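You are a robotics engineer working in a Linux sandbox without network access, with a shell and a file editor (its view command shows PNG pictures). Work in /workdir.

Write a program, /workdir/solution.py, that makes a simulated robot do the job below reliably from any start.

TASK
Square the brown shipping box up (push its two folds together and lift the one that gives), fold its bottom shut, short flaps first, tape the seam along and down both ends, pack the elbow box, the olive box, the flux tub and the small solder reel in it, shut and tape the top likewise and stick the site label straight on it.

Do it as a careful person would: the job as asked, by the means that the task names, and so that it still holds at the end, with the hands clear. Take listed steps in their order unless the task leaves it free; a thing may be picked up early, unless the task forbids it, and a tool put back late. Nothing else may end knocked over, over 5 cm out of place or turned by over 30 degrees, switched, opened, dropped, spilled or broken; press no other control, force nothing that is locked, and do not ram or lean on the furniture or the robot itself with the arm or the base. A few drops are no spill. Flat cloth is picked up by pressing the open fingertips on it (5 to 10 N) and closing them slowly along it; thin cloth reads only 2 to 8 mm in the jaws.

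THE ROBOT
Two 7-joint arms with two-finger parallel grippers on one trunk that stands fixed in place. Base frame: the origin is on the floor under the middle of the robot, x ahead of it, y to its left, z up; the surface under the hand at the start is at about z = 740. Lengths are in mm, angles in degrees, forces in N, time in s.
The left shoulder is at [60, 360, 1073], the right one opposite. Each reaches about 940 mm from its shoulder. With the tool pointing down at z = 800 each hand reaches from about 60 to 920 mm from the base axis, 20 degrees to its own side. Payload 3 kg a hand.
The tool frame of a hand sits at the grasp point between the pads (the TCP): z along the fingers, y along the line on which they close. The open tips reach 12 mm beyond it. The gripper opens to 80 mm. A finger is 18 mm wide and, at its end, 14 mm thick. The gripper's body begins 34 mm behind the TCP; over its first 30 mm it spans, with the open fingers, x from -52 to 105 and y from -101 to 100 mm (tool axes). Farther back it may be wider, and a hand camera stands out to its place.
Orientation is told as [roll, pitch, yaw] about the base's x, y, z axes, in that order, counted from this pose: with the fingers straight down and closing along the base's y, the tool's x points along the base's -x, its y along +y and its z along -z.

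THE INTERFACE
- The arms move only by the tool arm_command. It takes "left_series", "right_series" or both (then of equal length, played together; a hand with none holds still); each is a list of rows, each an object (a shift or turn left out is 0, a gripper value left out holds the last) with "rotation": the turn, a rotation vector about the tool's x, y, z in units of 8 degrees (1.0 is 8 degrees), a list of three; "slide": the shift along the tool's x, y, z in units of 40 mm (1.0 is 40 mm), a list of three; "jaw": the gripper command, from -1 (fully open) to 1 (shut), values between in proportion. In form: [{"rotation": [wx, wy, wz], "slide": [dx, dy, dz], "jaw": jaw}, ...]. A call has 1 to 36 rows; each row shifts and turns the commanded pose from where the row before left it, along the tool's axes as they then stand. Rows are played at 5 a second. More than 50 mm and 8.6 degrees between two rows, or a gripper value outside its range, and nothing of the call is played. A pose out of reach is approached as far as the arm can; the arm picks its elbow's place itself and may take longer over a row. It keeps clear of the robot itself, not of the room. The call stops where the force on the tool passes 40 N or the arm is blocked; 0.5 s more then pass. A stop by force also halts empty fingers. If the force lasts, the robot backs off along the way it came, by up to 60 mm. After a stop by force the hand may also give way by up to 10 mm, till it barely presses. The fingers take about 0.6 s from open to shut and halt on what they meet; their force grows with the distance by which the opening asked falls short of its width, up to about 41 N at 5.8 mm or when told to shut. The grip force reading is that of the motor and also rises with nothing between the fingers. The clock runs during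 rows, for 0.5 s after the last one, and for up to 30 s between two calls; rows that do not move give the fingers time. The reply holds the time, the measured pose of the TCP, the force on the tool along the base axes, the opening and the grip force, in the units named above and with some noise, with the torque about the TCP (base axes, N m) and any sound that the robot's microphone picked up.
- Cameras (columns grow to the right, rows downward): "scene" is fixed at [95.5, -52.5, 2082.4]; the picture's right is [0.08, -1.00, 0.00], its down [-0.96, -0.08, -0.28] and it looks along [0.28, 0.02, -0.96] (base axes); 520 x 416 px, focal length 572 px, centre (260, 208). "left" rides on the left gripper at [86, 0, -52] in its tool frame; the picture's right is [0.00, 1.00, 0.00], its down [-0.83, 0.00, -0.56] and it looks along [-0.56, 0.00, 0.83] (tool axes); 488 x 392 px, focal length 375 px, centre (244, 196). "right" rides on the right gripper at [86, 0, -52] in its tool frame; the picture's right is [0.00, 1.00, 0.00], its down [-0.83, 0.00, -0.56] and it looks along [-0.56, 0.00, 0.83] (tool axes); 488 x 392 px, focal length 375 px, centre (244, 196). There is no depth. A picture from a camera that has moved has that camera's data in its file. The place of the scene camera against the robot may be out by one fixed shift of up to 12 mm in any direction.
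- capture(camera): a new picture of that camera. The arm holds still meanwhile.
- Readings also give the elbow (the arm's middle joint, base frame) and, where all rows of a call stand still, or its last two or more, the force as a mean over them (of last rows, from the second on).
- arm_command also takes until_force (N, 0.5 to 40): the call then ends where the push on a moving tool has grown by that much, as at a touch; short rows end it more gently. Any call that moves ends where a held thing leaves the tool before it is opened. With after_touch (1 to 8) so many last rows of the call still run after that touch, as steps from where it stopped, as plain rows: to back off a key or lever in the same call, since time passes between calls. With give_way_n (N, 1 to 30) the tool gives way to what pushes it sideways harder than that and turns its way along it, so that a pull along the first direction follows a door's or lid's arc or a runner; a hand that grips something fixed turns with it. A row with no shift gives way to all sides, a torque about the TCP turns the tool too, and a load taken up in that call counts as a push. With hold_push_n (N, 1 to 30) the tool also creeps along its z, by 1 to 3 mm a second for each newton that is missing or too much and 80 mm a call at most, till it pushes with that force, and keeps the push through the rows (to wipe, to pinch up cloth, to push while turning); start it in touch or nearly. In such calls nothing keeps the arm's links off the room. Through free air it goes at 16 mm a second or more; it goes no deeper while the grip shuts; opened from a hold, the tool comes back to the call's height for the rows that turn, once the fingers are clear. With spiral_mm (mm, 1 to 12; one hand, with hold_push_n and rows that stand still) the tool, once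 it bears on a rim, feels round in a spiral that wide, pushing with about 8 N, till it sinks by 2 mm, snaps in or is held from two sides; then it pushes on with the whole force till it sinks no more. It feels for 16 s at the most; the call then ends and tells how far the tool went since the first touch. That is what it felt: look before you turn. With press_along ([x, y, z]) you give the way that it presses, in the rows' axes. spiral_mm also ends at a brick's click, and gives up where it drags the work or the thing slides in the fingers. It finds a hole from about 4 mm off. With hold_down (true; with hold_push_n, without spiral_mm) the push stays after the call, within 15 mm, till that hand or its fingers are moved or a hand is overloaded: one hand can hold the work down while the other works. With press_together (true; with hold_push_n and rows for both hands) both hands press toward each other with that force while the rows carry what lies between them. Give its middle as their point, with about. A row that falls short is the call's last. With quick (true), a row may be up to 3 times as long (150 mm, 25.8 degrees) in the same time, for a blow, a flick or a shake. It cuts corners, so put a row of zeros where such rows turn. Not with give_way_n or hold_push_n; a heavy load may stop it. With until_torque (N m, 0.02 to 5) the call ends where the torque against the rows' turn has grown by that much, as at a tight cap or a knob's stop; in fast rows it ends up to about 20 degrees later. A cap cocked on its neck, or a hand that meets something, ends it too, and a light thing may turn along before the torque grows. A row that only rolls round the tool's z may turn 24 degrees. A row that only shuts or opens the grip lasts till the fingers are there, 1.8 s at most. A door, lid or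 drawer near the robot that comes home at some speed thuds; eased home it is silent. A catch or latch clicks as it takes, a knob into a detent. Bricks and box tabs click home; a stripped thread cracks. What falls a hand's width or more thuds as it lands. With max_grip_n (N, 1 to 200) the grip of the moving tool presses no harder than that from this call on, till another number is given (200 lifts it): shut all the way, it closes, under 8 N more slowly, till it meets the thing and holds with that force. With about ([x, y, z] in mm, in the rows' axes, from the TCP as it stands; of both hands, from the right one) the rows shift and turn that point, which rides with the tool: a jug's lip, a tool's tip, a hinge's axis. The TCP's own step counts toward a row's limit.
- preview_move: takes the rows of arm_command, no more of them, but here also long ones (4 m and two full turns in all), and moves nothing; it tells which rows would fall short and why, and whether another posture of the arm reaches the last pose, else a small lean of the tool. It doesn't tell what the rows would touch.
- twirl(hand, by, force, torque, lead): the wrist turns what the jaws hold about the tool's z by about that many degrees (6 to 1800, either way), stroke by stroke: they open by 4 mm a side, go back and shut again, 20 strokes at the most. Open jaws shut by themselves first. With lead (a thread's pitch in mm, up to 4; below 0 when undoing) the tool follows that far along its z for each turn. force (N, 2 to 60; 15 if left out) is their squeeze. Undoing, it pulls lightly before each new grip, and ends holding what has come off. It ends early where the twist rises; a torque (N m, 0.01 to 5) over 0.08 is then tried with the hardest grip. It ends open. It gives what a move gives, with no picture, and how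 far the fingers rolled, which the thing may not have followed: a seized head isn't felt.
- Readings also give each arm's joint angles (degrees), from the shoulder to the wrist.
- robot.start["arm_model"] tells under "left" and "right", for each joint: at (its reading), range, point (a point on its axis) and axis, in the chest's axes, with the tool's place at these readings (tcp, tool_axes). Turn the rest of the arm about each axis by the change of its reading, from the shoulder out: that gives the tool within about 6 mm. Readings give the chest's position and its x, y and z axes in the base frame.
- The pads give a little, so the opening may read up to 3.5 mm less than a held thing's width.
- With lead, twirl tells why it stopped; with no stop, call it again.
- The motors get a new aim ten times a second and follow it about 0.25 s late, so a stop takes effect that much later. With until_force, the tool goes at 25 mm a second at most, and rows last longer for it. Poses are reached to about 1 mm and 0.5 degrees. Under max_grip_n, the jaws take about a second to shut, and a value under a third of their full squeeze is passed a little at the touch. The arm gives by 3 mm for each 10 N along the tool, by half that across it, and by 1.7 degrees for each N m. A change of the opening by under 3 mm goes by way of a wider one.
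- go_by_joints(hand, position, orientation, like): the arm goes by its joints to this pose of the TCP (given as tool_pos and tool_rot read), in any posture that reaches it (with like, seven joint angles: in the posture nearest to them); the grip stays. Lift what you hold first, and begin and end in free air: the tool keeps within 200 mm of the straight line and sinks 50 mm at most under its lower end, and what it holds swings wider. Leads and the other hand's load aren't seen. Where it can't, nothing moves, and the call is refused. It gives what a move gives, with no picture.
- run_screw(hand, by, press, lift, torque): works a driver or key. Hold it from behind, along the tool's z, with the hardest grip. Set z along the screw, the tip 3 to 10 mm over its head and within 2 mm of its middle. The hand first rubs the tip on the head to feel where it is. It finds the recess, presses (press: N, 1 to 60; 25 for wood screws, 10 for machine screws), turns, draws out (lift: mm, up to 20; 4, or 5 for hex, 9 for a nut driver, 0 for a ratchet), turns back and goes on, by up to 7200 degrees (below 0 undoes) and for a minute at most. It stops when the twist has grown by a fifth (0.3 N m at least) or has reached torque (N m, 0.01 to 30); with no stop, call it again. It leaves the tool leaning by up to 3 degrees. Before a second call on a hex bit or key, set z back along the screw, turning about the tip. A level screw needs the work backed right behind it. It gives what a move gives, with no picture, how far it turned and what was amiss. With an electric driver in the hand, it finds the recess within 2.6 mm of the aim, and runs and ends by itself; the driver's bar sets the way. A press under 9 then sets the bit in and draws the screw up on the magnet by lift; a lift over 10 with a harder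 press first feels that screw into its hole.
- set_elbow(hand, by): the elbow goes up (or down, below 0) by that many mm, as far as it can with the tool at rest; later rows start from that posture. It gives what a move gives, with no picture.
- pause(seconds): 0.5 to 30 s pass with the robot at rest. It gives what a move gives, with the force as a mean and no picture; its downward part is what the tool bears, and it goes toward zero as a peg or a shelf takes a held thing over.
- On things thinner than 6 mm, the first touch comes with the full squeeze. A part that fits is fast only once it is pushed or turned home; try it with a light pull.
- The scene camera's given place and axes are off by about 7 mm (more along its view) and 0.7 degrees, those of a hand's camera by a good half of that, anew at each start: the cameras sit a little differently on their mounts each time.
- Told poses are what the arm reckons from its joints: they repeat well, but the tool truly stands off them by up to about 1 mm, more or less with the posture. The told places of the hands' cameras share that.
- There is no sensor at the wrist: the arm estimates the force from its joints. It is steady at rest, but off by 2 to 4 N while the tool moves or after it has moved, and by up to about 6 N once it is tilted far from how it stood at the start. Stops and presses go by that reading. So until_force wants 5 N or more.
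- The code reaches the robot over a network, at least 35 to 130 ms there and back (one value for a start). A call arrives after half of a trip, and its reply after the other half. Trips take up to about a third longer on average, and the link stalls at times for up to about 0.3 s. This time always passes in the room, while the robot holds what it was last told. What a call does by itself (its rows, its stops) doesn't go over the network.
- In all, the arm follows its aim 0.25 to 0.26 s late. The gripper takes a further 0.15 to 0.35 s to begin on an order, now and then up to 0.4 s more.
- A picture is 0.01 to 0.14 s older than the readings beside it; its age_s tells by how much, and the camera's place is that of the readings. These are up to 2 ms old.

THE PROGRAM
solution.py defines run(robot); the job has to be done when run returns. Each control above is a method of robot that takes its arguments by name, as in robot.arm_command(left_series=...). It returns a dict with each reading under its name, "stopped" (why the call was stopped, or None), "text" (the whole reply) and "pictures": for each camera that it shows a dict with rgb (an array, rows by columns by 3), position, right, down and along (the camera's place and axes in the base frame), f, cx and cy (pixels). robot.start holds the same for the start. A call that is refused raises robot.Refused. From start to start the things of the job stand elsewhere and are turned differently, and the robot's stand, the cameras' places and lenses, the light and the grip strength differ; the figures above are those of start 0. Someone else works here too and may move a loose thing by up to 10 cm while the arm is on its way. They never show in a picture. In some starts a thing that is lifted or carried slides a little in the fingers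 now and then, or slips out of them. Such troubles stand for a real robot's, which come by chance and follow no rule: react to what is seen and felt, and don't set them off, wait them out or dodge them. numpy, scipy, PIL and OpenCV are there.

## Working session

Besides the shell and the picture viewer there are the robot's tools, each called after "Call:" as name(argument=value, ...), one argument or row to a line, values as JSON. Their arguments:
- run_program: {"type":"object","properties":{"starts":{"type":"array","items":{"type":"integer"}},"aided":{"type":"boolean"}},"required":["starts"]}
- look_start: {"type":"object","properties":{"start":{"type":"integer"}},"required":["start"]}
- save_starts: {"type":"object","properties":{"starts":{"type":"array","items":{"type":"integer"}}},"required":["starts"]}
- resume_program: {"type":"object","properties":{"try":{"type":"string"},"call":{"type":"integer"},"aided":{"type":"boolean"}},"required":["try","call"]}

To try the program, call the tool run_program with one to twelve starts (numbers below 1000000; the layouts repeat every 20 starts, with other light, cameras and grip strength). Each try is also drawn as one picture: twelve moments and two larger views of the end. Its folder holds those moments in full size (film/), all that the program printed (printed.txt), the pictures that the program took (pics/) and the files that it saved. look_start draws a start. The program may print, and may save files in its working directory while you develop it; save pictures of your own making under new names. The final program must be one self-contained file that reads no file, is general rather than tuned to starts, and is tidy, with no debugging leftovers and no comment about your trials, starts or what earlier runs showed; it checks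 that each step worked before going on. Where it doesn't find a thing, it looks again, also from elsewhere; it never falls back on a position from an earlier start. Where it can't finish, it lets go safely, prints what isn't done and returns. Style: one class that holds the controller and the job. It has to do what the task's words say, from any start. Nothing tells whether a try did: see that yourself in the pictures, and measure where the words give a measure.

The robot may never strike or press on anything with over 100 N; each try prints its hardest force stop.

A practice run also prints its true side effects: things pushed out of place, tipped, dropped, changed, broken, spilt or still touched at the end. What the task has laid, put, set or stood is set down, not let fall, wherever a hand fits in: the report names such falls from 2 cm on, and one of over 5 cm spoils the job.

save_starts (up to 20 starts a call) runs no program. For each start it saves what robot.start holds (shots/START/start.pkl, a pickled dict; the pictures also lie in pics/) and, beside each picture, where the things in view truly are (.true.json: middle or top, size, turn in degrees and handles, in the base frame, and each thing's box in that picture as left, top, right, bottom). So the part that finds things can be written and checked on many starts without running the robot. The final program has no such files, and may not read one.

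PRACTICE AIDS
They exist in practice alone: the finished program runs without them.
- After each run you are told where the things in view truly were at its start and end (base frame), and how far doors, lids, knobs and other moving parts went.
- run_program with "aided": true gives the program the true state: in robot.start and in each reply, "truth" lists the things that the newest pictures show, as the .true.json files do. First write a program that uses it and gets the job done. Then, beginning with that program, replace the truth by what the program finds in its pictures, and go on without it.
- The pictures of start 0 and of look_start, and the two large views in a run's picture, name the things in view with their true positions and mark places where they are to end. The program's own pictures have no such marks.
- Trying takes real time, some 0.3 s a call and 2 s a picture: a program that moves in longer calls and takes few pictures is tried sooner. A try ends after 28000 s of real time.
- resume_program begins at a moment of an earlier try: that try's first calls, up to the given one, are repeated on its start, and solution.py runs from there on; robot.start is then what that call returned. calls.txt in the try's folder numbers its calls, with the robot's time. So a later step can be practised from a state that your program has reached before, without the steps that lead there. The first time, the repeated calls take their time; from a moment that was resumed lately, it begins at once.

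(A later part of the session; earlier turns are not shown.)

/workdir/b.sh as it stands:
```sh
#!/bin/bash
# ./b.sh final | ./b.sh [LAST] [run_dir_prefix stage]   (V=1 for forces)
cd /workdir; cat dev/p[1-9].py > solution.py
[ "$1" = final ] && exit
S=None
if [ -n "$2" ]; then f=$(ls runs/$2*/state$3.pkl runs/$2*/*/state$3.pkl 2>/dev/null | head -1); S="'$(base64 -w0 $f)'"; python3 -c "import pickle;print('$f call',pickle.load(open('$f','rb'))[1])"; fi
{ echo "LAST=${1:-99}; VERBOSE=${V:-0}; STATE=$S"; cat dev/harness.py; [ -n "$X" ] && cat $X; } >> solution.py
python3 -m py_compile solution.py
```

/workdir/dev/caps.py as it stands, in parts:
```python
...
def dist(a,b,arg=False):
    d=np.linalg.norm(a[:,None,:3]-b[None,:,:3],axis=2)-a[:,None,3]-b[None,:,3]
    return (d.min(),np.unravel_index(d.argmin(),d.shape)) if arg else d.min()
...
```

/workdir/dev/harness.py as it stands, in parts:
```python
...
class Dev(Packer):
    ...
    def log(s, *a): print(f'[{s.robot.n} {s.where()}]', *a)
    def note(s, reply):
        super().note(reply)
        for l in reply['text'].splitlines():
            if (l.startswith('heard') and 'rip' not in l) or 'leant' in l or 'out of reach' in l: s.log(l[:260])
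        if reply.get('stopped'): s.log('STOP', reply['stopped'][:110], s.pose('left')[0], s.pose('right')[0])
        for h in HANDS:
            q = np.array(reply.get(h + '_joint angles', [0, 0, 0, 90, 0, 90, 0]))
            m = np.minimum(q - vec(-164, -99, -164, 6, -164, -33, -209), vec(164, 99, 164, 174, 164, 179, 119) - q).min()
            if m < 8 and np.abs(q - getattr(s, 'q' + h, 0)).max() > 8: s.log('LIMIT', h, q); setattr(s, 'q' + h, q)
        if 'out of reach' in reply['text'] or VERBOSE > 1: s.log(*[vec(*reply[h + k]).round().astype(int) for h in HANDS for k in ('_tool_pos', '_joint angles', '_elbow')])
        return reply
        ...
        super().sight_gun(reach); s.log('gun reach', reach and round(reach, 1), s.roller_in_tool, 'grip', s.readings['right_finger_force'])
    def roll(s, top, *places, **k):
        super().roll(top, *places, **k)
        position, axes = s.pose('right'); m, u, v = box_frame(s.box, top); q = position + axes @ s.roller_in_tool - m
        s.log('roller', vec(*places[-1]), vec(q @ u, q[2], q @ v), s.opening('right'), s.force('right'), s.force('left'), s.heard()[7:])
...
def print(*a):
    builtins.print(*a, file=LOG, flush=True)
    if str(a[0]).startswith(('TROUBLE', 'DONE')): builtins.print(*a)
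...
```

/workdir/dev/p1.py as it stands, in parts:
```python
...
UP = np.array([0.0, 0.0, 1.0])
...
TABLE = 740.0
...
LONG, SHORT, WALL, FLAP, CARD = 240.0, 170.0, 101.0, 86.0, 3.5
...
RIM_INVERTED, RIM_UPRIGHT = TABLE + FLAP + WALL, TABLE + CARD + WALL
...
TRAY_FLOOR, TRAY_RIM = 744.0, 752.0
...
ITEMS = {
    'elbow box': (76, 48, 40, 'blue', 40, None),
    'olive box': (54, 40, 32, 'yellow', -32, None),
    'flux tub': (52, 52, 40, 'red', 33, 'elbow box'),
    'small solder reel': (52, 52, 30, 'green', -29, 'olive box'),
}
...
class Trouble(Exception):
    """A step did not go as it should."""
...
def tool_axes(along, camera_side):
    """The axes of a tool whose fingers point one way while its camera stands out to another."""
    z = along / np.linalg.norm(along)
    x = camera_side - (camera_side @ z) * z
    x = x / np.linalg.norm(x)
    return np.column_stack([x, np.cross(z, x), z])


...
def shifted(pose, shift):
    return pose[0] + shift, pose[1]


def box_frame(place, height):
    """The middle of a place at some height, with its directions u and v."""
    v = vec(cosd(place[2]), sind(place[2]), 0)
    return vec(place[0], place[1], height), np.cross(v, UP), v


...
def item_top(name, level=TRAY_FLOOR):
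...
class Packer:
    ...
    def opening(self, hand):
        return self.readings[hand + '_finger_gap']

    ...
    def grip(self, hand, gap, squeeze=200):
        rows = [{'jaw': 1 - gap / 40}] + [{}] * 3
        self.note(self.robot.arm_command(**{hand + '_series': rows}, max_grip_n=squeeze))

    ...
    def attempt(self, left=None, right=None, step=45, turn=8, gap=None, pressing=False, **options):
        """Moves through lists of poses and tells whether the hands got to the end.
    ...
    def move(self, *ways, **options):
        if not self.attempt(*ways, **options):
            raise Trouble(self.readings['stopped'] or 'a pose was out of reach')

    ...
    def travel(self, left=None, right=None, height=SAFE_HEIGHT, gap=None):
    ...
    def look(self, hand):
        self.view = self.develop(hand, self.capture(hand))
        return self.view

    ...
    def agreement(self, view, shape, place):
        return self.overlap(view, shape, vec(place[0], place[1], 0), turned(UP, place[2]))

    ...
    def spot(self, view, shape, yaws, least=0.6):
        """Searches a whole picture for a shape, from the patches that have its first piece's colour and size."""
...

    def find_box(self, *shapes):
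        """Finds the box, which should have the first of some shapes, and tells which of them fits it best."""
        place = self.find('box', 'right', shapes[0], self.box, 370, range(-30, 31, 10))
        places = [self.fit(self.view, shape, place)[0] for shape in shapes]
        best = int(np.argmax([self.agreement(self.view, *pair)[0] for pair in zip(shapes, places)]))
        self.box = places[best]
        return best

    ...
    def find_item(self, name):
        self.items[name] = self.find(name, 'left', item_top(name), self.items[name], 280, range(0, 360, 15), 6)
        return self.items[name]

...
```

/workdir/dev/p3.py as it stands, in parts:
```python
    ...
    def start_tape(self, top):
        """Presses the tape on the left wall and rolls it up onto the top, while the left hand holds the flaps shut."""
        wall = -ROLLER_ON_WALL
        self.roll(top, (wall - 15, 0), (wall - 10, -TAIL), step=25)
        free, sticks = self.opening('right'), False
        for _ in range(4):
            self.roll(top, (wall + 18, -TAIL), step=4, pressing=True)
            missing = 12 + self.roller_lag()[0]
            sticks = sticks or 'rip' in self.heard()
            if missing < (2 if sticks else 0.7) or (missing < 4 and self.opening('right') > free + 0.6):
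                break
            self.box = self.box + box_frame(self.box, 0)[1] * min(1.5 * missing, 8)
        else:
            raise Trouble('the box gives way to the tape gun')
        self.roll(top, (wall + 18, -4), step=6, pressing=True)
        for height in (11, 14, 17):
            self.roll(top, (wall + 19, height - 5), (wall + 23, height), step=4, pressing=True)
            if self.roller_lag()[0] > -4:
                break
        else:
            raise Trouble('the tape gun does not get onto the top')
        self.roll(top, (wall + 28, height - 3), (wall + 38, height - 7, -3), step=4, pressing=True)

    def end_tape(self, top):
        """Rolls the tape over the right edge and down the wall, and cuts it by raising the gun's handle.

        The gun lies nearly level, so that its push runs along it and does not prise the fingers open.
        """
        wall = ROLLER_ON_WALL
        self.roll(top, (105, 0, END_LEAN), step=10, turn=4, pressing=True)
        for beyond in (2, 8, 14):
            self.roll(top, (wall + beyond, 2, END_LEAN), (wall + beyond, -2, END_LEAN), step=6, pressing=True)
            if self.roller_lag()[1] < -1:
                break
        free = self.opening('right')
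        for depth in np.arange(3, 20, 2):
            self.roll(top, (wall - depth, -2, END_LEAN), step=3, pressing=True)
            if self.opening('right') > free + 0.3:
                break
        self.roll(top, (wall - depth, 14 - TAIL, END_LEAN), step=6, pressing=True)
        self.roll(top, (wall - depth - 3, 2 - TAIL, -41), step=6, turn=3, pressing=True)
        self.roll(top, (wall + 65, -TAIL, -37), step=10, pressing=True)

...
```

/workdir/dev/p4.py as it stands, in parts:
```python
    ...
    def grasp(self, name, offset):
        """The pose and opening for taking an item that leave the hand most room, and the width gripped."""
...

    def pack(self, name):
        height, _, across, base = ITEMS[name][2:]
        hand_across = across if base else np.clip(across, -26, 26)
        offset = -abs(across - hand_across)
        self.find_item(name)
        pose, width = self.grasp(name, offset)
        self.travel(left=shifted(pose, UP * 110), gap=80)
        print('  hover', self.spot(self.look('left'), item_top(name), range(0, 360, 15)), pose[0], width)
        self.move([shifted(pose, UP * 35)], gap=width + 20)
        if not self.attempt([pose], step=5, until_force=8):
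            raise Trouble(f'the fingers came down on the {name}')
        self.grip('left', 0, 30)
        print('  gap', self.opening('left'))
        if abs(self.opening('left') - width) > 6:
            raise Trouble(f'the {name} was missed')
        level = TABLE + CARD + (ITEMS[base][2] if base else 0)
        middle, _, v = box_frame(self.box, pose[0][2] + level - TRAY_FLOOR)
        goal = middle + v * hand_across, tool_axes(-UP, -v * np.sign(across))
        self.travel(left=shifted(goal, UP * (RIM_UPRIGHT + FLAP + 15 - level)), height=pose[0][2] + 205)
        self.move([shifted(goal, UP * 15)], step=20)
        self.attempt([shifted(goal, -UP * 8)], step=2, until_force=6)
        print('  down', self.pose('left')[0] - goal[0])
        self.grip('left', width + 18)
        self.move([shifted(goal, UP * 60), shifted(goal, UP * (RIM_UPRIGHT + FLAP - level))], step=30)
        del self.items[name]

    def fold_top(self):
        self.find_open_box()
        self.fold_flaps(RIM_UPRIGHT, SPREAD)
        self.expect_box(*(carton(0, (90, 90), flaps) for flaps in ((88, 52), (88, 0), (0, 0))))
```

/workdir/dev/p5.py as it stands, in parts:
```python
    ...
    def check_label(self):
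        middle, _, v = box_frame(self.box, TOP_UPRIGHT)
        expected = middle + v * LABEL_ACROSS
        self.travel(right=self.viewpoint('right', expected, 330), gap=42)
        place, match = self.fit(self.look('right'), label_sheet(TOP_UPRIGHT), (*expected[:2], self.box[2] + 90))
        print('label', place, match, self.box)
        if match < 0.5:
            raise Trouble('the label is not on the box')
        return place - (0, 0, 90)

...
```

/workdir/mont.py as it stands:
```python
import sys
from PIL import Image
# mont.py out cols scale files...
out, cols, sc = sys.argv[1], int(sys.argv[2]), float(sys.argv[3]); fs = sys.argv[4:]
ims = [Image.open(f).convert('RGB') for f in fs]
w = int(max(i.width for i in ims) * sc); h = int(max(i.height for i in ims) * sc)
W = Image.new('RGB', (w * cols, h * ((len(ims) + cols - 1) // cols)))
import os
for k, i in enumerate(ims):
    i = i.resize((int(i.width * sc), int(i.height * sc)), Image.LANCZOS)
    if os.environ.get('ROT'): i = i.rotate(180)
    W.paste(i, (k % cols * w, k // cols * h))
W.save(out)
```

Call:
resume_program(
  try="070_start17",
  call=64,
  aided=true,
)

```text
start 17: the program ran to its end; ended at 302 s after 55 calls; force stops 0; side effects: none; picture: runs/072_start17/film.png
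truly, at the start (base frame, mm): brown shipping box middle [445.0, -135.0, 742.0], turned -90.0 degrees; elbow box middle [359.0, 72.0, 764.0], turned 91.0 degrees; brown shipping box inside top [400.0, -135.0, 828.0], turned -90.0 degrees; olive box middle [448.0, 170.0, 760.0], turned 91.0 degrees; flux tub middle [358.0, 172.0, 764.0], turned 91.0 degrees; small solder reel middle [449.0, 68.0, 759.0], turned 91.0 degrees; site label middle [589.0, 90.0, 815.0], turned -90.0 degrees; label feeder middle [615.0, 90.0, 777.0], turned -90.0 degrees; brown shipping box back wall middle [445.0, -305.0, 752.0], turned to 178.0 degrees (shut 90.0, open 0.0); brown shipping box back top flap middle [539.0, -305.0, 752.0], turned to 0.0 degrees (shut 90.0, open 0.0); order tray middle [404.0, 117.0, 746.0], turned 91.0 degrees; brown shipping box back bottom flap middle [351.0, -305.0, 752.0], turned to 0.0 degrees (shut 90.0, open 0.0); brown shipping box front top flap middle [539.0, -135.0, 742.0], turned to 0.0 degrees (shut 90.0, open 0.0); brown shipping box left wall middle [445.0, -100.0, 749.0], turned to 2.0 degrees (shut 90.0, open 0.0); brown shipping box left top flap middle [535.0, -100.0, 749.0], turned to 0.0 degrees (shut 90.0, open 0.0); brown shipping box front bottom flap middle [351.0, -135.0, 742.0], turned to 0.0 degrees (shut 90.0, open 0.0)
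truly, at the end (base frame, mm): brown shipping box middle [402.0, -157.0, 876.0], turned -93.0 degrees; elbow box middle [359.0, 72.0, 764.0], turned 91.0 degrees; brown shipping box inside top [488.0, -162.0, 921.0], turned -93.0 degrees; olive box middle [448.0, 170.0, 760.0], turned 91.0 degrees; flux tub middle [358.0, 172.0, 764.0], turned 91.0 degrees; small solder reel middle [449.0, 68.0, 759.0], turned 91.0 degrees; site label middle [589.0, 90.0, 815.0], turned -90.0 degrees; brown shipping box right bottom flap middle [483.0, -238.0, 923.0], turned to 90.8 degrees (shut 90.0, open 0.0); brown shipping box right wall middle [482.0, -281.0, 876.0], turned to 91.6 degrees (shut 90.0, open 0.0); red tape gun middle [466.0, -568.0, 769.0], turned -1.0 degrees; brown shipping box front bottom flap middle [445.0, -160.0, 927.0], turned to 90.3 degrees (shut 90.0, open 0.0); brown shipping box back bottom flap middle [532.0, -160.0, 927.0], turned to 90.3 degrees (shut 90.0, open 0.0); brown shipping box right top flap middle [482.0, -281.0, 787.0], turned to -0.0 degrees (shut 90.0, open 0.0); brown shipping box left wall middle [496.0, -38.0, 876.0], turned to 91.6 degrees (shut 90.0, open 0.0); brown shipping box left bottom flap middle [494.0, -81.0, 923.0], turned to 90.3 degrees (shut 90.0, open 0.0); order tray middle [404.0, 117.0, 746.0], turned 91.0 degrees
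truly, parts that move: brown shipping box back wall turns from 90 (shut) to 0 (open) degrees: 178 at the start, 49.5 to 178 on the way, 88.4 at the end; brown shipping box back top flap turns from 90 (shut) to 0 (open) degrees: 0 at the start, -0.9 to 0.8 on the way, 0.4 at the end; brown shipping box back bottom flap turns from 90 (shut) to 0 (open) degrees: 0 at the start, 0 to 90.3 on the way, 90.3 at the end; brown shipping box front top flap turns from 90 (shut) to 0 (open) degrees: 0 at the start, 0 to 2.8 on the way, 1.3 at the end; brown shipping box left wall turns from 90 (shut) to 0 (open) degrees: 2 at the start, 2 to 130.5 on the way, 91.6 at the end; brown shipping box left top flap turns from 90 (shut) to 0 (open) degrees: 0 at the start, 0 to 0 on the way, 0 at the end; brown shipping box front bottom flap turns from 90 (shut) to 0 (open) degrees: 0 at the start, 0 to 90.3 on the way, 90.3 at the end; brown shipping box left bottom flap turns from 90 (shut) to 0 (open) degrees: 0 at the start, 0 to 148.1 on the way, 90.3 at the end
DONE
```

```bash
cd /workdir && cut -c1-170 $(ls -d runs/072*)/log.txt
```

```text
== 5 tape its bottom (call 64)
[66] found box [ 490.1 -157.5   -3.4] true [489.0, -163.0, 921.0] -93.0 bbf=53 bw=88 fbf=52 lbf=90 lw=92 rbf=91 rw=92
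[68] found tape gun [ 465.6 -568.8   -0.5] true [465.0, -570.0, 769.0] 0.0 
[69 swing:1168] swing right [ -5. -22. -19. 130.  -6.  85.   6.] [  40.  -52.  -65.  143.  -49.   74. -174.]
[73 take_gun:808] F [-0.9 -0.7  1.1] [-2.4  2.  -4.7] 0.0 22.0
[76 take_gun:812] STOP stopped in row 9 (right hand): the force on the tool changed by as much as was asked; the commanded pose now l [ 451.1  299.9 1149.8] [ 538.1 -587.
[78 sight_gun:1178] gun reach 268.9 [-16.2  32.5 267.1] grip 37.9
[81 swing:1168] swing left [-57. -34. 119. 108. -20.  62. -72.] [ 94.  21. -26. 106. -39.  70. -61.]
[83 run_tape:930] roller [-161.1   40. ] [-160.4   40.1    2.2] 22.0 [ 0.1  0.6 -5.7] [-1.1  2.  -0.6] 
[86 start_tape:883] roller [-146.1  -48. ] [-145.6  -48.5    0.3] 22.0 [-0.1  1.4 -3.7] [-0.2  1.5 15.8] 
[87 start_tape:886] roller [-118.1  -48. ] [-129.4  -47.9    0.8] 22.0 [-1.   5.6 -4. ] [-0.2  2.2 16.5] rip
[88 start_tape:894] roller [-118.1   -4. ] [-126.8   -4.3   -0.4] 22.0 [-0.2  6.5 -6. ] [ 0.   1.4 15.9] rip
[89 start_tape:896] roller [-113.1   11. ] [-117.7   10.9    0.5] 22.0 [ 0.4  3.6 -2.2] [-0.1  1.3 16.2] 
[90 start_tape:896] roller [-113.1   14. ] [-112.    13.6    0.5] 22.0 [-1.   1.4 -4.6] [-0.3  1.7 17. ] 
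[91 start_tape:901] roller [-98.1   7.   -3. ] [-102.2   13.4    0.9] 22.0 [-1.2  2.   8.7] [-0.6  1.1 16. ] rip
[93 run_tape:935] roller [ 60.   4. -25.] [52.6  9.1  0.2] 22.4 [0.4 1.2 2. ] [-1.8  1.5 -1.1] rip, rip, rip, rip
[96 end_tape:909] roller [105.   0. -74.] [104.    0.    0.7] 22.4 [-0.4 -0.1 -3.8] [-2.  -1.1 15.7] rip, rip, rip
[97 end_tape:911] roller [138.1  -2.  -74. ] [140.6 -10.2   1.2] 22.2 [-0.6 -0.4 -6.3] [-2.  -1.3 15.6] rip
[98 end_tape:916] roller [133.1  -2.  -74. ] [137.6 -11.    1.9] 22.2 [-2.4 -5.1 -4.8] [-2.3 -1.5 15.6] 
[99 end_tape:916] roller [131.1  -2.  -74. ] [137.4 -12.4   1.8] 22.2 [-2.4 -6.  -5. ] [-2.3 -1.7 15.6] rip
[100 end_tape:916] roller [129.1  -2.  -74. ] [135.6 -13.6   2.4] 22.4 [-1.8 -3.8 -5.7] [-2.3 -1.6 15.6] 
[101 end_tape:916] roller [127.1  -2.  -74. ] [134.  -13.8   2.8] 22.4 [-0.5 -5.7 -5.9] [-2.4 -1.1 16. ] 
[102 end_tape:916] roller [125.1  -2.  -74. ] [132.6 -13.9   2.4] 22.7 [ 0.4 -5.4 -6. ] [-2.6 -0.8 16. ] 
[103 end_tape:919] roller [125.1 -34.  -74. ] [131.7 -45.3   2.8] 22.9 [ 0.4 -5.7 -5.6] [-2.2 -1.1 16. ] rip
[104 end_tape:920] heard: snap
[104 end_tape:920] roller [122.1 -46.  -41. ] [123.1 -47.   -1.1] 23.3 [ 1.  -1.5 -6.4] [-2.  -1.9 15.8] snap
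[105 end_tape:921] roller [201.1 -48.  -37. ] [199.7 -48.    0.4] 23.1 [-0.6  0.2 -7.4] [-2.7 -1.6 16.1] 
[106 run_tape:940] roller [256.1  20.  -20. ] [256.9  20.   -0.7] 22.0 [-1.8  1.7 -4.5] [-3.  -2.4 15.7] 
[110 put_gun_back:847] STOP stopped in row 8 (right hand): the force on the tool changed by as much as was asked; the commanded pose now l [ 451.1  300.3 1151.3] [ 532.8 
DONE
```

```bash
cd /workdir && python3 mont.py /tmp/m.png 2 1.3 $(ls runs/072_start17/pics/*.png | tail -2)
```

```text
(no output)
```

View /tmp/m.png

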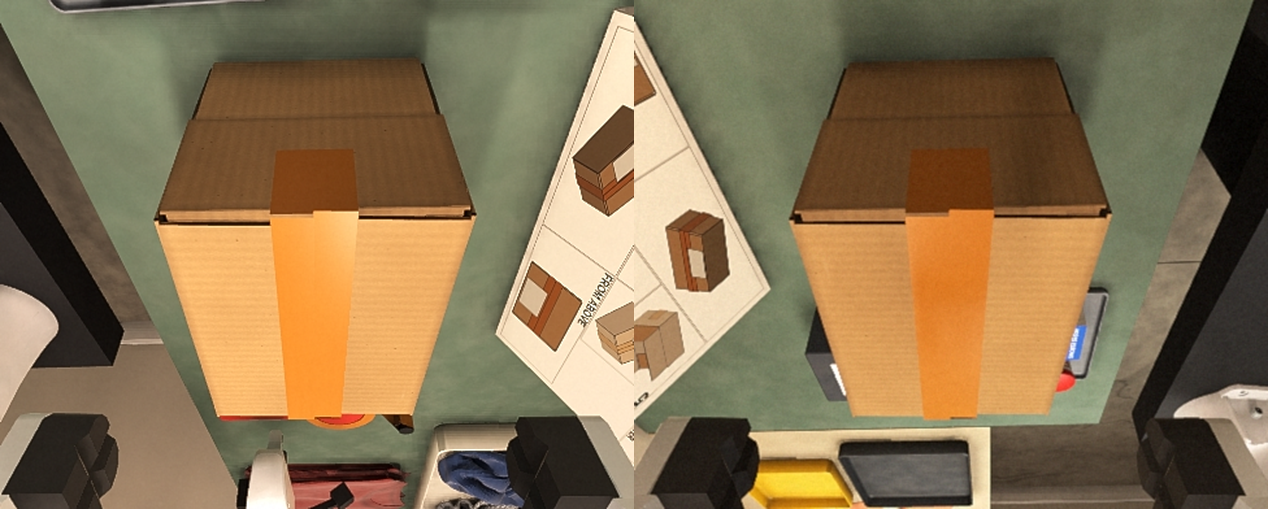

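```bash
cd /workdir && python3 - <<'E'
def rep(a,b):
    global p
    assert p.count(a)==1,(p.count(a),a); p=p.replace(a,b)
p=open('dev/p3.py').read()
rep("for height in (11, 14, 17):","for height in (13, 16, 19):")
rep("(wall + 19, height - 5), (wall + 23, height)","(wall + 19, height - 6), (wall + 22, height)")
rep("(wall + 28, height - 3), (wall + 38, height - 7, -3)","(wall + 26, height - 3), (wall + 38, height - 8, -3)")
rep("for depth in np.arange(3, 20, 2):","for depth in range(4, 20, 2):")
open('dev/p3.py','w').write(p)
p=open('dev/p1.py').read()
rep("    def find_box(self, *shapes):",'''    def still_there(self, hand, shape, place, yaws):
        """A last look before the fingers go down, since someone may have moved the thing."""
        seen = self.spot(self.look(hand), shape, yaws)
        if seen is not None:
            return math.dist(seen[:2], place[:2]) < 8
        total, count = self.agreement(self.view, shape, place)
        return total > -0.4 * count

    def find_box(self, *shapes):''')
open('dev/p1.py','w').write(p)
p=open('dev/p4.py').read()
a=p.index("    def pack(self"); b=p.index("    def fold_top")
p=p[:a]+'''    def pick(self, name, offset):
        """Takes an item with its middle so far from the fingers' line, and returns the pose and the width gripped."""
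        for _ in range(3):
            self.find_item(name)
            pose, width = self.grasp(name, offset)
            self.travel(left=shifted(pose, UP * 110), height=1000, gap=80)
            if self.still_there('left', item_top(name), self.items[name], range(0, 360, 15)):
                break
        self.move([shifted(pose, UP * 35)], gap=width + 20)
        if not self.attempt([pose], step=5, until_force=8):
            raise Trouble(f'the fingers came down on the {name}')
        self.grip('left', 0, 30)
        if abs(self.opening('left') - width) > 6:
            raise Trouble(f'the {name} was missed')
        return pose, width

    def pack(self, name):
        across, base = ITEMS[name][4:]
        hand_across = across if base else np.clip(across, -26, 26)
        pose, width = self.pick(name, -abs(across - hand_across))
        level = TABLE + CARD + (ITEMS[base][2] if base else 0)
        middle, _, v = box_frame(self.box, pose[0][2] + level - TRAY_FLOOR)
        goal = middle + v * hand_across, tool_axes(-UP, -v * np.sign(across))
        self.travel(left=shifted(goal, UP * (RIM_UPRIGHT + FLAP + 15 - level)), height=pose[0][2] + 205)
        self.move([shifted(goal, UP * 25)], step=20)
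        if self.attempt([shifted(goal, -UP * 10)], step=2, until_force=6):
            raise Trouble(f'the {name} found nothing to stand on')
        if self.pose('left')[0][2] > goal[0][2] + 18:
            raise Trouble(f'the {name} did not get down into the box')
        self.grip('left', width + 18)
        self.move([shifted(goal, UP * 60), shifted(goal, UP * (RIM_UPRIGHT + FLAP - level))], step=30)
        del self.items[name]

'''+p[b:]
open('dev/p4.py','w').write(p)
p=open('dev/p5.py').read()
rep("        print('label', place, match, self.box)\n","")
open('dev/p5.py','w').write(p)
p=open('dev/harness.py').read()
rep("    def roll(s,","""    def still_there(s, *a):
        r = super().still_there(*a)
        if not r: s.log('MOVED')
        return r
    def check_label(s):
        r = super().check_label(); s.log('label', r, s.box, s.truth.get('site label')); return r
    def roll(s,""")
rep("reply['stopped'][:110]","reply['stopped'].replace('the force on the tool changed by as much as was asked; the commanded pose now l', 'touch#').split('#')[0][:110]")
open('dev/harness.py','w').write(p)
E
./b.sh
```

```text
(no output)
```

Call:
run_program(
  starts=[0,1,5,6,11,19],
  aided=true,
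)

```text
start 0: the program ran to its end; ended at 341 s after 130 calls; force stops 0; side effects: none; picture: runs/073_start0/film.png
truly, at the start (base frame, mm): elbow box middle [354.0, 299.0, 764.0], turned 6.0 degrees; brown shipping box inside top [384.0, -153.0, 828.0], turned -73.0 degrees; olive box middle [461.0, 220.0, 760.0], turned 6.0 degrees; flux tub middle [454.0, 310.0, 764.0], turned 6.0 degrees; small solder reel middle [359.0, 209.0, 759.0], turned 6.0 degrees; site label middle [590.0, 61.0, 815.0], turned -108.0 degrees; brown shipping box front top flap middle [517.0, -112.0, 742.0], turned to 0.0 degrees (shut 90.0, open 0.0); brown shipping box left top flap middle [503.0, -80.0, 749.0], turned to 0.0 degrees (shut 90.0, open 0.0); brown shipping box back top flap middle [567.0, -275.0, 752.0], turned to 0.0 degrees (shut 90.0, open 0.0); brown shipping box left wall middle [417.0, -106.0, 749.0], turned to 2.0 degrees (shut 90.0, open 0.0); label feeder middle [615.0, 53.0, 777.0], turned -108.0 degrees; brown shipping box back wall middle [477.0, -302.0, 752.0], turned to 178.0 degrees (shut 90.0, open 0.0); order tray middle [404.0, 259.0, 746.0], turned 6.0 degrees; shipping box leaflet middle [854.0, -196.0, 873.0], turned -93.0 degrees; brown shipping box left bottom flap middle [331.0, -133.0, 749.0], turned to 0.0 degrees (shut 90.0, open 0.0); brown shipping box front bottom flap middle [337.0, -167.0, 742.0], turned to 0.0 degrees (shut 90.0, open 0.0)
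truly, at the end (base frame, mm): brown shipping box middle [577.0, -182.0, 792.0], turned -90.0 degrees; elbow box middle [354.0, 299.0, 764.0], turned 6.0 degrees; brown shipping box inside top [490.0, -182.0, 748.0], turned -90.0 degrees; olive box middle [461.0, 220.0, 760.0], turned 6.0 degrees; flux tub middle [454.0, 310.0, 764.0], turned 6.0 degrees; small solder reel middle [359.0, 209.0, 759.0], turned 6.0 degrees; site label middle [590.0, 61.0, 815.0], turned -108.0 degrees; brown shipping box left top flap middle [489.0, -59.0, 882.0], turned to 0.0 degrees (shut 90.0, open 0.0); brown shipping box right top flap middle [490.0, -302.0, 882.0], turned to -0.0 degrees (shut 90.0, open 0.0); brown shipping box left wall middle [489.0, -59.0, 792.0], turned to 91.2 degrees (shut 90.0, open 0.0); brown shipping box right wall middle [490.0, -302.0, 792.0], turned to 91.2 degrees (shut 90.0, open 0.0); label feeder middle [615.0, 53.0, 777.0], turned -108.0 degrees; brown shipping box front top flap middle [577.0, -182.0, 886.0], turned to 0.3 degrees (shut 90.0, open 0.0); brown shipping box left bottom flap middle [489.0, -102.0, 746.0], turned to 90.0 degrees (shut 90.0, open 0.0); brown shipping box right bottom flap middle [491.0, -259.0, 746.0], turned to 90.0 degrees (shut 90.0, open 0.0); brown shipping box back top flap middle [403.0, -179.0, 886.0], turned to 0.6 degrees (shut 90.0, open 0.0)
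truly, parts that move: brown shipping box front top flap turns from 90 (shut) to 0 (open) degrees: 0 at the start, 0 to 2.4 on the way, 0.3 at the end; brown shipping box left top flap turns from 90 (shut) to 0 (open) degrees: 0 at the start, 0 to 0 on the way, 0 at the end; brown shipping box back top flap turns from 90 (shut) to 0 (open) degrees: 0 at the start, -1 to 0.6 on the way, 0.6 at the end; brown shipping box left wall turns from 90 (shut) to 0 (open) degrees: 2 at the start, 2 to 130.3 on the way, 91.2 at the end; brown shipping box back wall turns from 90 (shut) to 0 (open) degrees: 178 at the start, 49.7 to 178 on the way, 88.8 at the end; brown shipping box left bottom flap turns from 90 (shut) to 0 (open) degrees: 0 at the start, 0 to 148 on the way, 90 at the end; brown shipping box front bottom flap turns from 90 (shut) to 0 (open) degrees: 0 at the start, 0 to 90.4 on the way, 90.3 at the end; brown shipping box back bottom flap turns from 90 (shut) to 0 (open) degrees: 0 at the start, 0 to 90.3 on the way, 90.1 at the end
TROUBLE turn it upright a pose was out of reach ['turn_upright:697', 'quarter_turn:684', 'move_both:268']

start 1: the program ran to its end; ended at 848 s after 320 calls; force stops 0; side effects: none; picture: runs/073_start1/film.png
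truly, at the start (base frame, mm): elbow box middle [623.0, 253.0, 764.0], turned -83.0 degrees; brown shipping box inside top [527.0, -209.0, 828.0], turned -87.0 degrees; olive box middle [545.0, 146.0, 760.0], turned -83.0 degrees; flux tub middle [635.0, 154.0, 764.0], turned -83.0 degrees; small solder reel middle [533.0, 248.0, 759.0], turned -83.0 degrees; site label middle [762.0, 26.0, 815.0], turned -84.0 degrees; order tray middle [583.0, 203.0, 746.0], turned -83.0 degrees; brown shipping box back top flap middle [675.0, -370.0, 752.0], turned to 0.0 degrees (shut 90.0, open 0.0); brown shipping box back wall middle [581.0, -376.0, 752.0], turned to 178.0 degrees (shut 90.0, open 0.0); brown shipping box front top flap middle [665.0, -201.0, 742.0], turned to 0.0 degrees (shut 90.0, open 0.0); brown shipping box left top flap middle [659.0, -166.0, 749.0], turned to 0.0 degrees (shut 90.0, open 0.0); brown shipping box left wall middle [569.0, -171.0, 749.0], turned to 2.0 degrees (shut 90.0, open 0.0); brown shipping box back bottom flap middle [487.0, -381.0, 752.0], turned to 0.0 degrees (shut 90.0, open 0.0); brown shipping box front bottom flap middle [477.0, -212.0, 742.0], turned to 0.0 degrees (shut 90.0, open 0.0); brown shipping box left bottom flap middle [479.0, -176.0, 749.0], turned to 0.0 degrees (shut 90.0, open 0.0); shipping box leaflet middle [945.0, -343.0, 873.0], turned -89.0 degrees
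truly, at the end (base frame, mm): brown shipping box middle [605.0, -163.0, 792.0], turned -88.0 degrees; site label middle [475.0, -163.0, 845.0], turned -179.0 degrees; brown shipping box right top flap middle [522.0, -242.0, 839.0], turned to 90.0 degrees (shut 90.0, open 0.0); brown shipping box right wall middle [522.0, -285.0, 792.0], turned to 91.6 degrees (shut 90.0, open 0.0); red tape gun middle [602.0, -619.0, 769.0], turned 23.0 degrees; order tray middle [583.0, 203.0, 746.0], turned -83.0 degrees
truly, parts that move: brown shipping box back top flap turns from 90 (shut) to 0 (open) degrees: 0 at the start, -41.6 to 90.4 on the way, 90.2 at the end; brown shipping box back wall turns from 90 (shut) to 0 (open) degrees: 178 at the start, 49.6 to 178 on the way, 88.4 at the end; brown shipping box front top flap turns from 90 (shut) to 0 (open) degrees: 0 at the start, -43.1 to 90.3 on the way, 90.1 at the end; brown shipping box left top flap turns from 90 (shut) to 0 (open) degrees: 0 at the start, 0 to 149.2 on the way, 90.4 at the end; brown shipping box left wall turns from 90 (shut) to 0 (open) degrees: 2 at the start, 2 to 130.4 on the way, 91.6 at the end; brown shipping box back bottom flap turns from 90 (shut) to 0 (open) degrees: 0 at the start, 0 to 90.3 on the way, 90 at the end; brown shipping box front bottom flap turns from 90 (shut) to 0 (open) degrees: 0 at the start, 0 to 90.3 on the way, 90 at the end; brown shipping box left bottom flap turns from 90 (shut) to 0 (open) degrees: 0 at the start, 0 to 147.8 on the way, 89.7 at the end
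DONE

start 5: the program ran to its end; ended at 331 s after 130 calls; force stops 0; side effects: none; picture: runs/073_start5/film.png
truly, at the start (base frame, mm): elbow box middle [335.0, 120.0, 764.0], turned 68.0 degrees; brown shipping box inside top [389.0, -219.0, 828.0], turned -83.0 degrees; olive box middle [455.0, 177.0, 760.0], turned 68.0 degrees; flux tub middle [373.0, 213.0, 764.0], turned 68.0 degrees; small solder reel middle [417.0, 82.0, 759.0], turned 68.0 degrees; site label middle [597.0, 27.0, 815.0], turned -69.0 degrees; label feeder middle [621.0, 36.0, 777.0], turned -69.0 degrees; brown shipping box back top flap middle [546.0, -372.0, 752.0], turned to 0.0 degrees (shut 90.0, open 0.0); brown shipping box back wall middle [453.0, -383.0, 752.0], turned to 178.0 degrees (shut 90.0, open 0.0); order tray middle [394.0, 145.0, 746.0], turned 68.0 degrees; brown shipping box front top flap middle [526.0, -203.0, 742.0], turned to 0.0 degrees (shut 90.0, open 0.0); brown shipping box left top flap middle [518.0, -168.0, 749.0], turned to 0.0 degrees (shut 90.0, open 0.0); brown shipping box back bottom flap middle [360.0, -394.0, 752.0], turned to 0.0 degrees (shut 90.0, open 0.0); brown shipping box left wall middle [429.0, -179.0, 749.0], turned to 2.0 degrees (shut 90.0, open 0.0); red tape gun middle [451.0, -627.0, 769.0], turned 13.0 degrees; shipping box leaflet middle [865.0, -195.0, 873.0], turned -86.0 degrees
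truly, at the end (base frame, mm): brown shipping box middle [356.0, -126.0, 876.0], turned -165.0 degrees; elbow box middle [335.0, 120.0, 764.0], turned 68.0 degrees; olive box middle [455.0, 177.0, 760.0], turned 68.0 degrees; flux tub middle [373.0, 213.0, 764.0], turned 68.0 degrees; small solder reel middle [417.0, 82.0, 759.0], turned 68.0 degrees; site label middle [597.0, 27.0, 815.0], turned -69.0 degrees; brown shipping box left bottom flap middle [453.0, -190.0, 924.0], turned to 89.1 degrees (shut 90.0, open 0.0); brown shipping box right bottom flap middle [301.0, -231.0, 923.0], turned to 89.7 degrees (shut 90.0, open 0.0); brown shipping box front bottom flap middle [365.0, -160.0, 953.0], turned to 53.4 degrees (shut 90.0, open 0.0); brown shipping box left wall middle [495.0, -180.0, 876.0], turned to 89.2 degrees (shut 90.0, open 0.0); brown shipping box right wall middle [259.0, -241.0, 876.0], turned to 89.2 degrees (shut 90.0, open 0.0); brown shipping box back bottom flap middle [389.0, -261.0, 953.0], turned to 53.2 degrees (shut 90.0, open 0.0); brown shipping box back wall middle [398.0, -295.0, 876.0], turned to 90.8 degrees (shut 90.0, open 0.0); brown shipping box left top flap middle [495.0, -180.0, 787.0], turned to 0.0 degrees (shut 90.0, open 0.0); brown shipping box right top flap middle [259.0, -241.0, 787.0], turned to -0.0 degrees (shut 90.0, open 0.0); label feeder middle [621.0, 36.0, 777.0], turned -69.0 degrees
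truly, parts that move: brown shipping box back top flap turns from 90 (shut) to 0 (open) degrees: 0 at the start, -0.9 to 1 on the way, 0.8 at the end; brown shipping box back wall turns from 90 (shut) to 0 (open) degrees: 178 at the start, 49.6 to 178 on the way, 90.8 at the end; brown shipping box front top flap turns from 90 (shut) to 0 (open) degrees: 0 at the start, 0 to 3.3 on the way, 1 at the end; brown shipping box left top flap turns from 90 (shut) to 0 (open) degrees: 0 at the start, 0 to 0 on the way, 0 at the end; brown shipping box back bottom flap turns from 90 (shut) to 0 (open) degrees: 0 at the start, 0 to 90.3 on the way, 53.2 at the end; brown shipping box left wall turns from 90 (shut) to 0 (open) degrees: 2 at the start, 2 to 130.4 on the way, 89.2 at the end; brown shipping box front bottom flap turns from 90 (shut) to 0 (open) degrees: 0 at the start, 0 to 90.3 on the way, 53.4 at the end; brown shipping box left bottom flap turns from 90 (shut) to 0 (open) degrees: 0 at the start, 0 to 146.8 on the way, 89.1 at the end
TROUBLE turn it on its side the right hand found no way: it found no way there; nothing moved ['turn_on_its_side:694', 'quarter_turn:675', 'reach:314', 'travel:298', 'swing:1182']

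start 6: the program ran to its end; ended at 368 s after 144 calls; force stops 0; side effects: none; picture: runs/073_start6/film.png
truly, at the start (base frame, mm): elbow box middle [452.0, 174.0, 764.0], turned -82.0 degrees; brown shipping box inside top [454.0, -149.0, 828.0], turned -87.0 degrees; olive box middle [375.0, 66.0, 760.0], turned -82.0 degrees; flux tub middle [465.0, 75.0, 764.0], turned -82.0 degrees; site label middle [598.0, 82.0, 815.0], turned -104.0 degrees; brown shipping box back top flap middle [603.0, -310.0, 752.0], turned to 0.0 degrees (shut 90.0, open 0.0); shipping box leaflet middle [849.0, -226.0, 873.0], turned -100.0 degrees; brown shipping box back wall middle [509.0, -316.0, 752.0], turned to 178.0 degrees (shut 90.0, open 0.0); label feeder middle [623.0, 76.0, 777.0], turned -104.0 degrees; brown shipping box front top flap middle [593.0, -141.0, 742.0], turned to 0.0 degrees (shut 90.0, open 0.0); brown shipping box left top flap middle [587.0, -106.0, 749.0], turned to 0.0 degrees (shut 90.0, open 0.0); brown shipping box back bottom flap middle [415.0, -321.0, 752.0], turned to 0.0 degrees (shut 90.0, open 0.0); brown shipping box left wall middle [497.0, -111.0, 749.0], turned to 2.0 degrees (shut 90.0, open 0.0); red tape gun middle [495.0, -530.0, 769.0], turned 11.0 degrees; order tray middle [413.0, 124.0, 746.0], turned -82.0 degrees; brown shipping box front bottom flap middle [405.0, -152.0, 742.0], turned to 0.0 degrees (shut 90.0, open 0.0)
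truly, at the end (base frame, mm): brown shipping box middle [577.0, -160.0, 792.0], turned -90.0 degrees; brown shipping box inside top [490.0, -161.0, 748.0], turned -90.0 degrees; olive box middle [375.0, 66.0, 760.0], turned -82.0 degrees; brown shipping box left top flap middle [489.0, -37.0, 882.0], turned to 0.0 degrees (shut 90.0, open 0.0); brown shipping box right top flap middle [491.0, -281.0, 882.0], turned to -0.0 degrees (shut 90.0, open 0.0); brown shipping box left wall middle [489.0, -37.0, 792.0], turned to 91.3 degrees (shut 90.0, open 0.0); brown shipping box right wall middle [491.0, -281.0, 792.0], turned to 91.3 degrees (shut 90.0, open 0.0); label feeder middle [623.0, 76.0, 777.0], turned -104.0 degrees; brown shipping box front top flap middle [577.0, -160.0, 886.0], turned to 0.6 degrees (shut 90.0, open 0.0); brown shipping box left bottom flap middle [489.0, -80.0, 746.0], turned to 90.0 degrees (shut 90.0, open 0.0); brown shipping box right bottom flap middle [492.0, -238.0, 746.0], turned to 90.0 degrees (shut 90.0, open 0.0); brown shipping box back top flap middle [404.0, -158.0, 886.0], turned to 0.8 degrees (shut 90.0, open 0.0); brown shipping box front bottom flap middle [534.0, -161.0, 742.0], turned to 90.2 degrees (shut 90.0, open 0.0); order tray middle [413.0, 124.0, 746.0], turned -82.0 degrees; brown shipping box back wall middle [404.0, -158.0, 792.0], turned to 88.7 degrees (shut 90.0, open 0.0); brown shipping box back bottom flap middle [447.0, -157.0, 742.0], turned to 90.1 degrees (shut 90.0, open 0.0)
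truly, parts that move: brown shipping box back top flap turns from 90 (shut) to 0 (open) degrees: 0 at the start, -1.3 to 1 on the way, 0.8 at the end; brown shipping box back wall turns from 90 (shut) to 0 (open) degrees: 178 at the start, 49.7 to 178 on the way, 88.7 at the end; brown shipping box front top flap turns from 90 (shut) to 0 (open) degrees: 0 at the start, 0 to 3.3 on the way, 0.6 at the end; brown shipping box left top flap turns from 90 (shut) to 0 (open) degrees: 0 at the start, 0 to 0 on the way, 0 at the end; brown shipping box back bottom flap turns from 90 (shut) to 0 (open) degrees: 0 at the start, 0 to 90.3 on the way, 90.1 at the end; brown shipping box left wall turns from 90 (shut) to 0 (open) degrees: 2 at the start, 2 to 130.3 on the way, 91.3 at the end; brown shipping box front bottom flap turns from 90 (shut) to 0 (open) degrees: 0 at the start, 0 to 90.4 on the way, 90.2 at the end; brown shipping box left bottom flap turns from 90 (shut) to 0 (open) degrees: 0 at the start, 0 to 147.1 on the way, 90 at the end
TROUBLE turn it upright a pose was out of reach ['turn_upright:697', 'quarter_turn:684', 'move_both:268']

start 11: the program ran to its end; ended at 57 s after 28 calls; force stops 1, the hardest at 41 N; side effects: order box is still touched; order box right is still touched; order box back is still touched; order box left is still touched; picture: runs/073_start11/film.png
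truly, at the start (base frame, mm): elbow box middle [444.0, 267.0, 764.0], turned -168.0 degrees; brown shipping box inside top [425.0, -90.0, 828.0], turned -86.0 degrees; flux tub middle [346.0, 246.0, 764.0], turned -168.0 degrees; small solder reel middle [429.0, 356.0, 759.0], turned -168.0 degrees; site label middle [614.0, 183.0, 815.0], turned -96.0 degrees; shipping box leaflet middle [800.0, -133.0, 873.0], turned -96.0 degrees; order tray middle [390.0, 301.0, 746.0], turned -168.0 degrees; brown shipping box back top flap middle [576.0, -248.0, 752.0], turned to 0.0 degrees (shut 90.0, open 0.0); brown shipping box front top flap middle [563.0, -79.0, 742.0], turned to 0.0 degrees (shut 90.0, open 0.0); brown shipping box left top flap middle [556.0, -44.0, 749.0], turned to 0.0 degrees (shut 90.0, open 0.0); brown shipping box back wall middle [482.0, -255.0, 752.0], turned to 178.0 degrees (shut 90.0, open 0.0); brown shipping box right wall middle [485.0, -291.0, 745.0], turned to 2.0 degrees (shut 90.0, open 0.0); brown shipping box left wall middle [466.0, -51.0, 749.0], turned to 2.0 degrees (shut 90.0, open 0.0); label feeder middle [639.0, 180.0, 777.0], turned -96.0 degrees; brown shipping box back bottom flap middle [389.0, -263.0, 752.0], turned to 0.0 degrees (shut 90.0, open 0.0); brown shipping box front bottom flap middle [375.0, -93.0, 742.0], turned to 0.0 degrees (shut 90.0, open 0.0)
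truly, at the end (base frame, mm): brown shipping box middle [496.0, -137.0, 832.0], turned -90.0 degrees; elbow box middle [444.0, 267.0, 764.0], turned -168.0 degrees; olive box middle [330.0, 334.0, 760.0], turned -168.0 degrees; flux tub middle [346.0, 246.0, 764.0], turned -168.0 degrees; small solder reel middle [429.0, 356.0, 759.0], turned -168.0 degrees; site label middle [614.0, 183.0, 815.0], turned -96.0 degrees; brown shipping box left wall middle [496.0, -89.0, 1004.0], turned to 118.3 degrees (shut 90.0, open 0.0); brown shipping box right wall middle [495.0, -249.0, 821.0], turned to 118.3 degrees (shut 90.0, open 0.0); brown shipping box back wall middle [495.0, -200.0, 993.0], turned to 61.7 degrees (shut 90.0, open 0.0); brown shipping box left bottom flap middle [406.0, -88.0, 1004.0], turned to 0.0 degrees (shut 90.0, open 0.0); brown shipping box left top flap middle [586.0, -89.0, 1004.0], turned to 0.0 degrees (shut 90.0, open 0.0); brown shipping box right bottom flap middle [405.0, -248.0, 821.0], turned to -0.0 degrees (shut 90.0, open 0.0); brown shipping box right top flap middle [585.0, -250.0, 821.0], turned to -0.0 degrees (shut 90.0, open 0.0); brown shipping box back bottom flap middle [401.0, -200.0, 993.0], turned to 0.0 degrees (shut 90.0, open 0.0); brown shipping box back top flap middle [589.0, -201.0, 993.0], turned to 0.0 degrees (shut 90.0, open 0.0); brown shipping box front bottom flap middle [402.0, -137.0, 832.0], turned to 0.0 degrees (shut 90.0, open 0.0)
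truly, parts that move: brown shipping box back top flap turns from 90 (shut) to 0 (open) degrees: 0 at the start, 0 to 0 on the way, 0 at the end; brown shipping box front top flap turns from 90 (shut) to 0 (open) degrees: 0 at the start, 0 to 0 on the way, 0 at the end; brown shipping box left top flap turns from 90 (shut) to 0 (open) degrees: 0 at the start, 0 to 0 on the way, 0 at the end; brown shipping box back wall turns from 90 (shut) to 0 (open) degrees: 178 at the start, 61.7 to 178 on the way, 61.7 at the end; brown shipping box right wall turns from 90 (shut) to 0 (open) degrees: 2 at the start, 2 to 118.3 on the way, 118.3 at the end; brown shipping box left wall turns from 90 (shut) to 0 (open) degrees: 2 at the start, 2 to 118.3 on the way, 118.3 at the end; brown shipping box back bottom flap turns from 90 (shut) to 0 (open) degrees: 0 at the start, 0 to 0 on the way, 0 at the end; brown shipping box front bottom flap turns from 90 (shut) to 0 (open) degrees: 0 at the start, 0 to 0 on the way, 0 at the end
TROUBLE square the box up stopped in row 6 (left hand): the force on the tool passed its limit at 41 N (the readings are from after the stop); the commanded pose is now the measured one ['square_up:636', 'move_both:268']

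start 19: the program ran to its end; ended at 389 s after 150 calls; force stops 0; side effects: none; picture: runs/073_start19/film.png
truly, at the start (base frame, mm): elbow box middle [485.0, 100.0, 764.0], turned -179.0 degrees; brown shipping box inside top [481.0, -181.0, 828.0], turned -114.0 degrees; olive box middle [386.0, 188.0, 760.0], turned -179.0 degrees; flux tub middle [385.0, 98.0, 764.0], turned -179.0 degrees; small solder reel middle [488.0, 190.0, 759.0], turned -179.0 degrees; site label middle [635.0, 61.0, 815.0], turned -110.0 degrees; label feeder middle [659.0, 53.0, 777.0], turned -110.0 degrees; brown shipping box back top flap middle [539.0, -393.0, 752.0], turned to 0.0 degrees (shut 90.0, open 0.0); brown shipping box back wall middle [453.0, -355.0, 752.0], turned to 178.0 degrees (shut 90.0, open 0.0); brown shipping box front top flap middle [608.0, -237.0, 742.0], turned to 0.0 degrees (shut 90.0, open 0.0); brown shipping box left top flap middle [618.0, -204.0, 749.0], turned to 0.0 degrees (shut 90.0, open 0.0); brown shipping box left wall middle [536.0, -167.0, 749.0], turned to 2.0 degrees (shut 90.0, open 0.0); brown shipping box back bottom flap middle [367.0, -317.0, 752.0], turned to 0.0 degrees (shut 90.0, open 0.0); order tray middle [439.0, 144.0, 746.0], turned -179.0 degrees; red tape gun middle [553.0, -529.0, 769.0], turned -10.0 degrees; brown shipping box front bottom flap middle [436.0, -161.0, 742.0], turned to 0.0 degrees (shut 90.0, open 0.0)
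truly, at the end (base frame, mm): brown shipping box middle [577.0, -176.0, 792.0], turned -90.0 degrees; elbow box middle [485.0, 100.0, 764.0], turned -179.0 degrees; brown shipping box inside top [490.0, -176.0, 748.0], turned -90.0 degrees; olive box middle [386.0, 188.0, 760.0], turned -179.0 degrees; flux tub middle [385.0, 98.0, 764.0], turned -179.0 degrees; small solder reel middle [488.0, 190.0, 759.0], turned -179.0 degrees; site label middle [635.0, 61.0, 815.0], turned -110.0 degrees; brown shipping box left top flap middle [489.0, -53.0, 882.0], turned to 0.0 degrees (shut 90.0, open 0.0); brown shipping box right top flap middle [491.0, -297.0, 882.0], turned to 0.2 degrees (shut 90.0, open 0.0); brown shipping box left wall middle [489.0, -53.0, 792.0], turned to 90.9 degrees (shut 90.0, open 0.0); brown shipping box right wall middle [490.0, -297.0, 792.0], turned to 90.9 degrees (shut 90.0, open 0.0); brown shipping box front top flap middle [576.0, -176.0, 886.0], turned to 1.0 degrees (shut 90.0, open 0.0); label feeder middle [659.0, 53.0, 777.0], turned -110.0 degrees; brown shipping box left bottom flap middle [489.0, -96.0, 746.0], turned to 90.0 degrees (shut 90.0, open 0.0); brown shipping box right bottom flap middle [491.0, -253.0, 746.0], turned to 90.0 degrees (shut 90.0, open 0.0); brown shipping box back top flap middle [404.0, -174.0, 886.0], turned to 1.0 degrees (shut 90.0, open 0.0)
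truly, parts that move: brown shipping box back top flap turns from 90 (shut) to 0 (open) degrees: 0 at the start, -1.4 to 1 on the way, 1 at the end; brown shipping box back wall turns from 90 (shut) to 0 (open) degrees: 178 at the start, 50 to 178 on the way, 89.1 at the end; brown shipping box front top flap turns from 90 (shut) to 0 (open) degrees: 0 at the start, 0 to 4.3 on the way, 1 at the end; brown shipping box left top flap turns from 90 (shut) to 0 (open) degrees: 0 at the start, 0 to 0 on the way, 0 at the end; brown shipping box left wall turns from 90 (shut) to 0 (open) degrees: 2 at the start, 2 to 130 on the way, 90.9 at the end; brown shipping box back bottom flap turns from 90 (shut) to 0 (open) degrees: 0 at the start, 0 to 90.3 on the way, 90.2 at the end; brown shipping box front bottom flap turns from 90 (shut) to 0 (open) degrees: 0 at the start, 0 to 90.4 on the way, 90.2 at the end; brown shipping box left bottom flap turns from 90 (shut) to 0 (open) degrees: 0 at the start, 0 to 147.9 on the way, 90 at the end
TROUBLE turn it upright a pose was out of reach ['turn_upright:697', 'quarter_turn:684', 'move_both:268']
```

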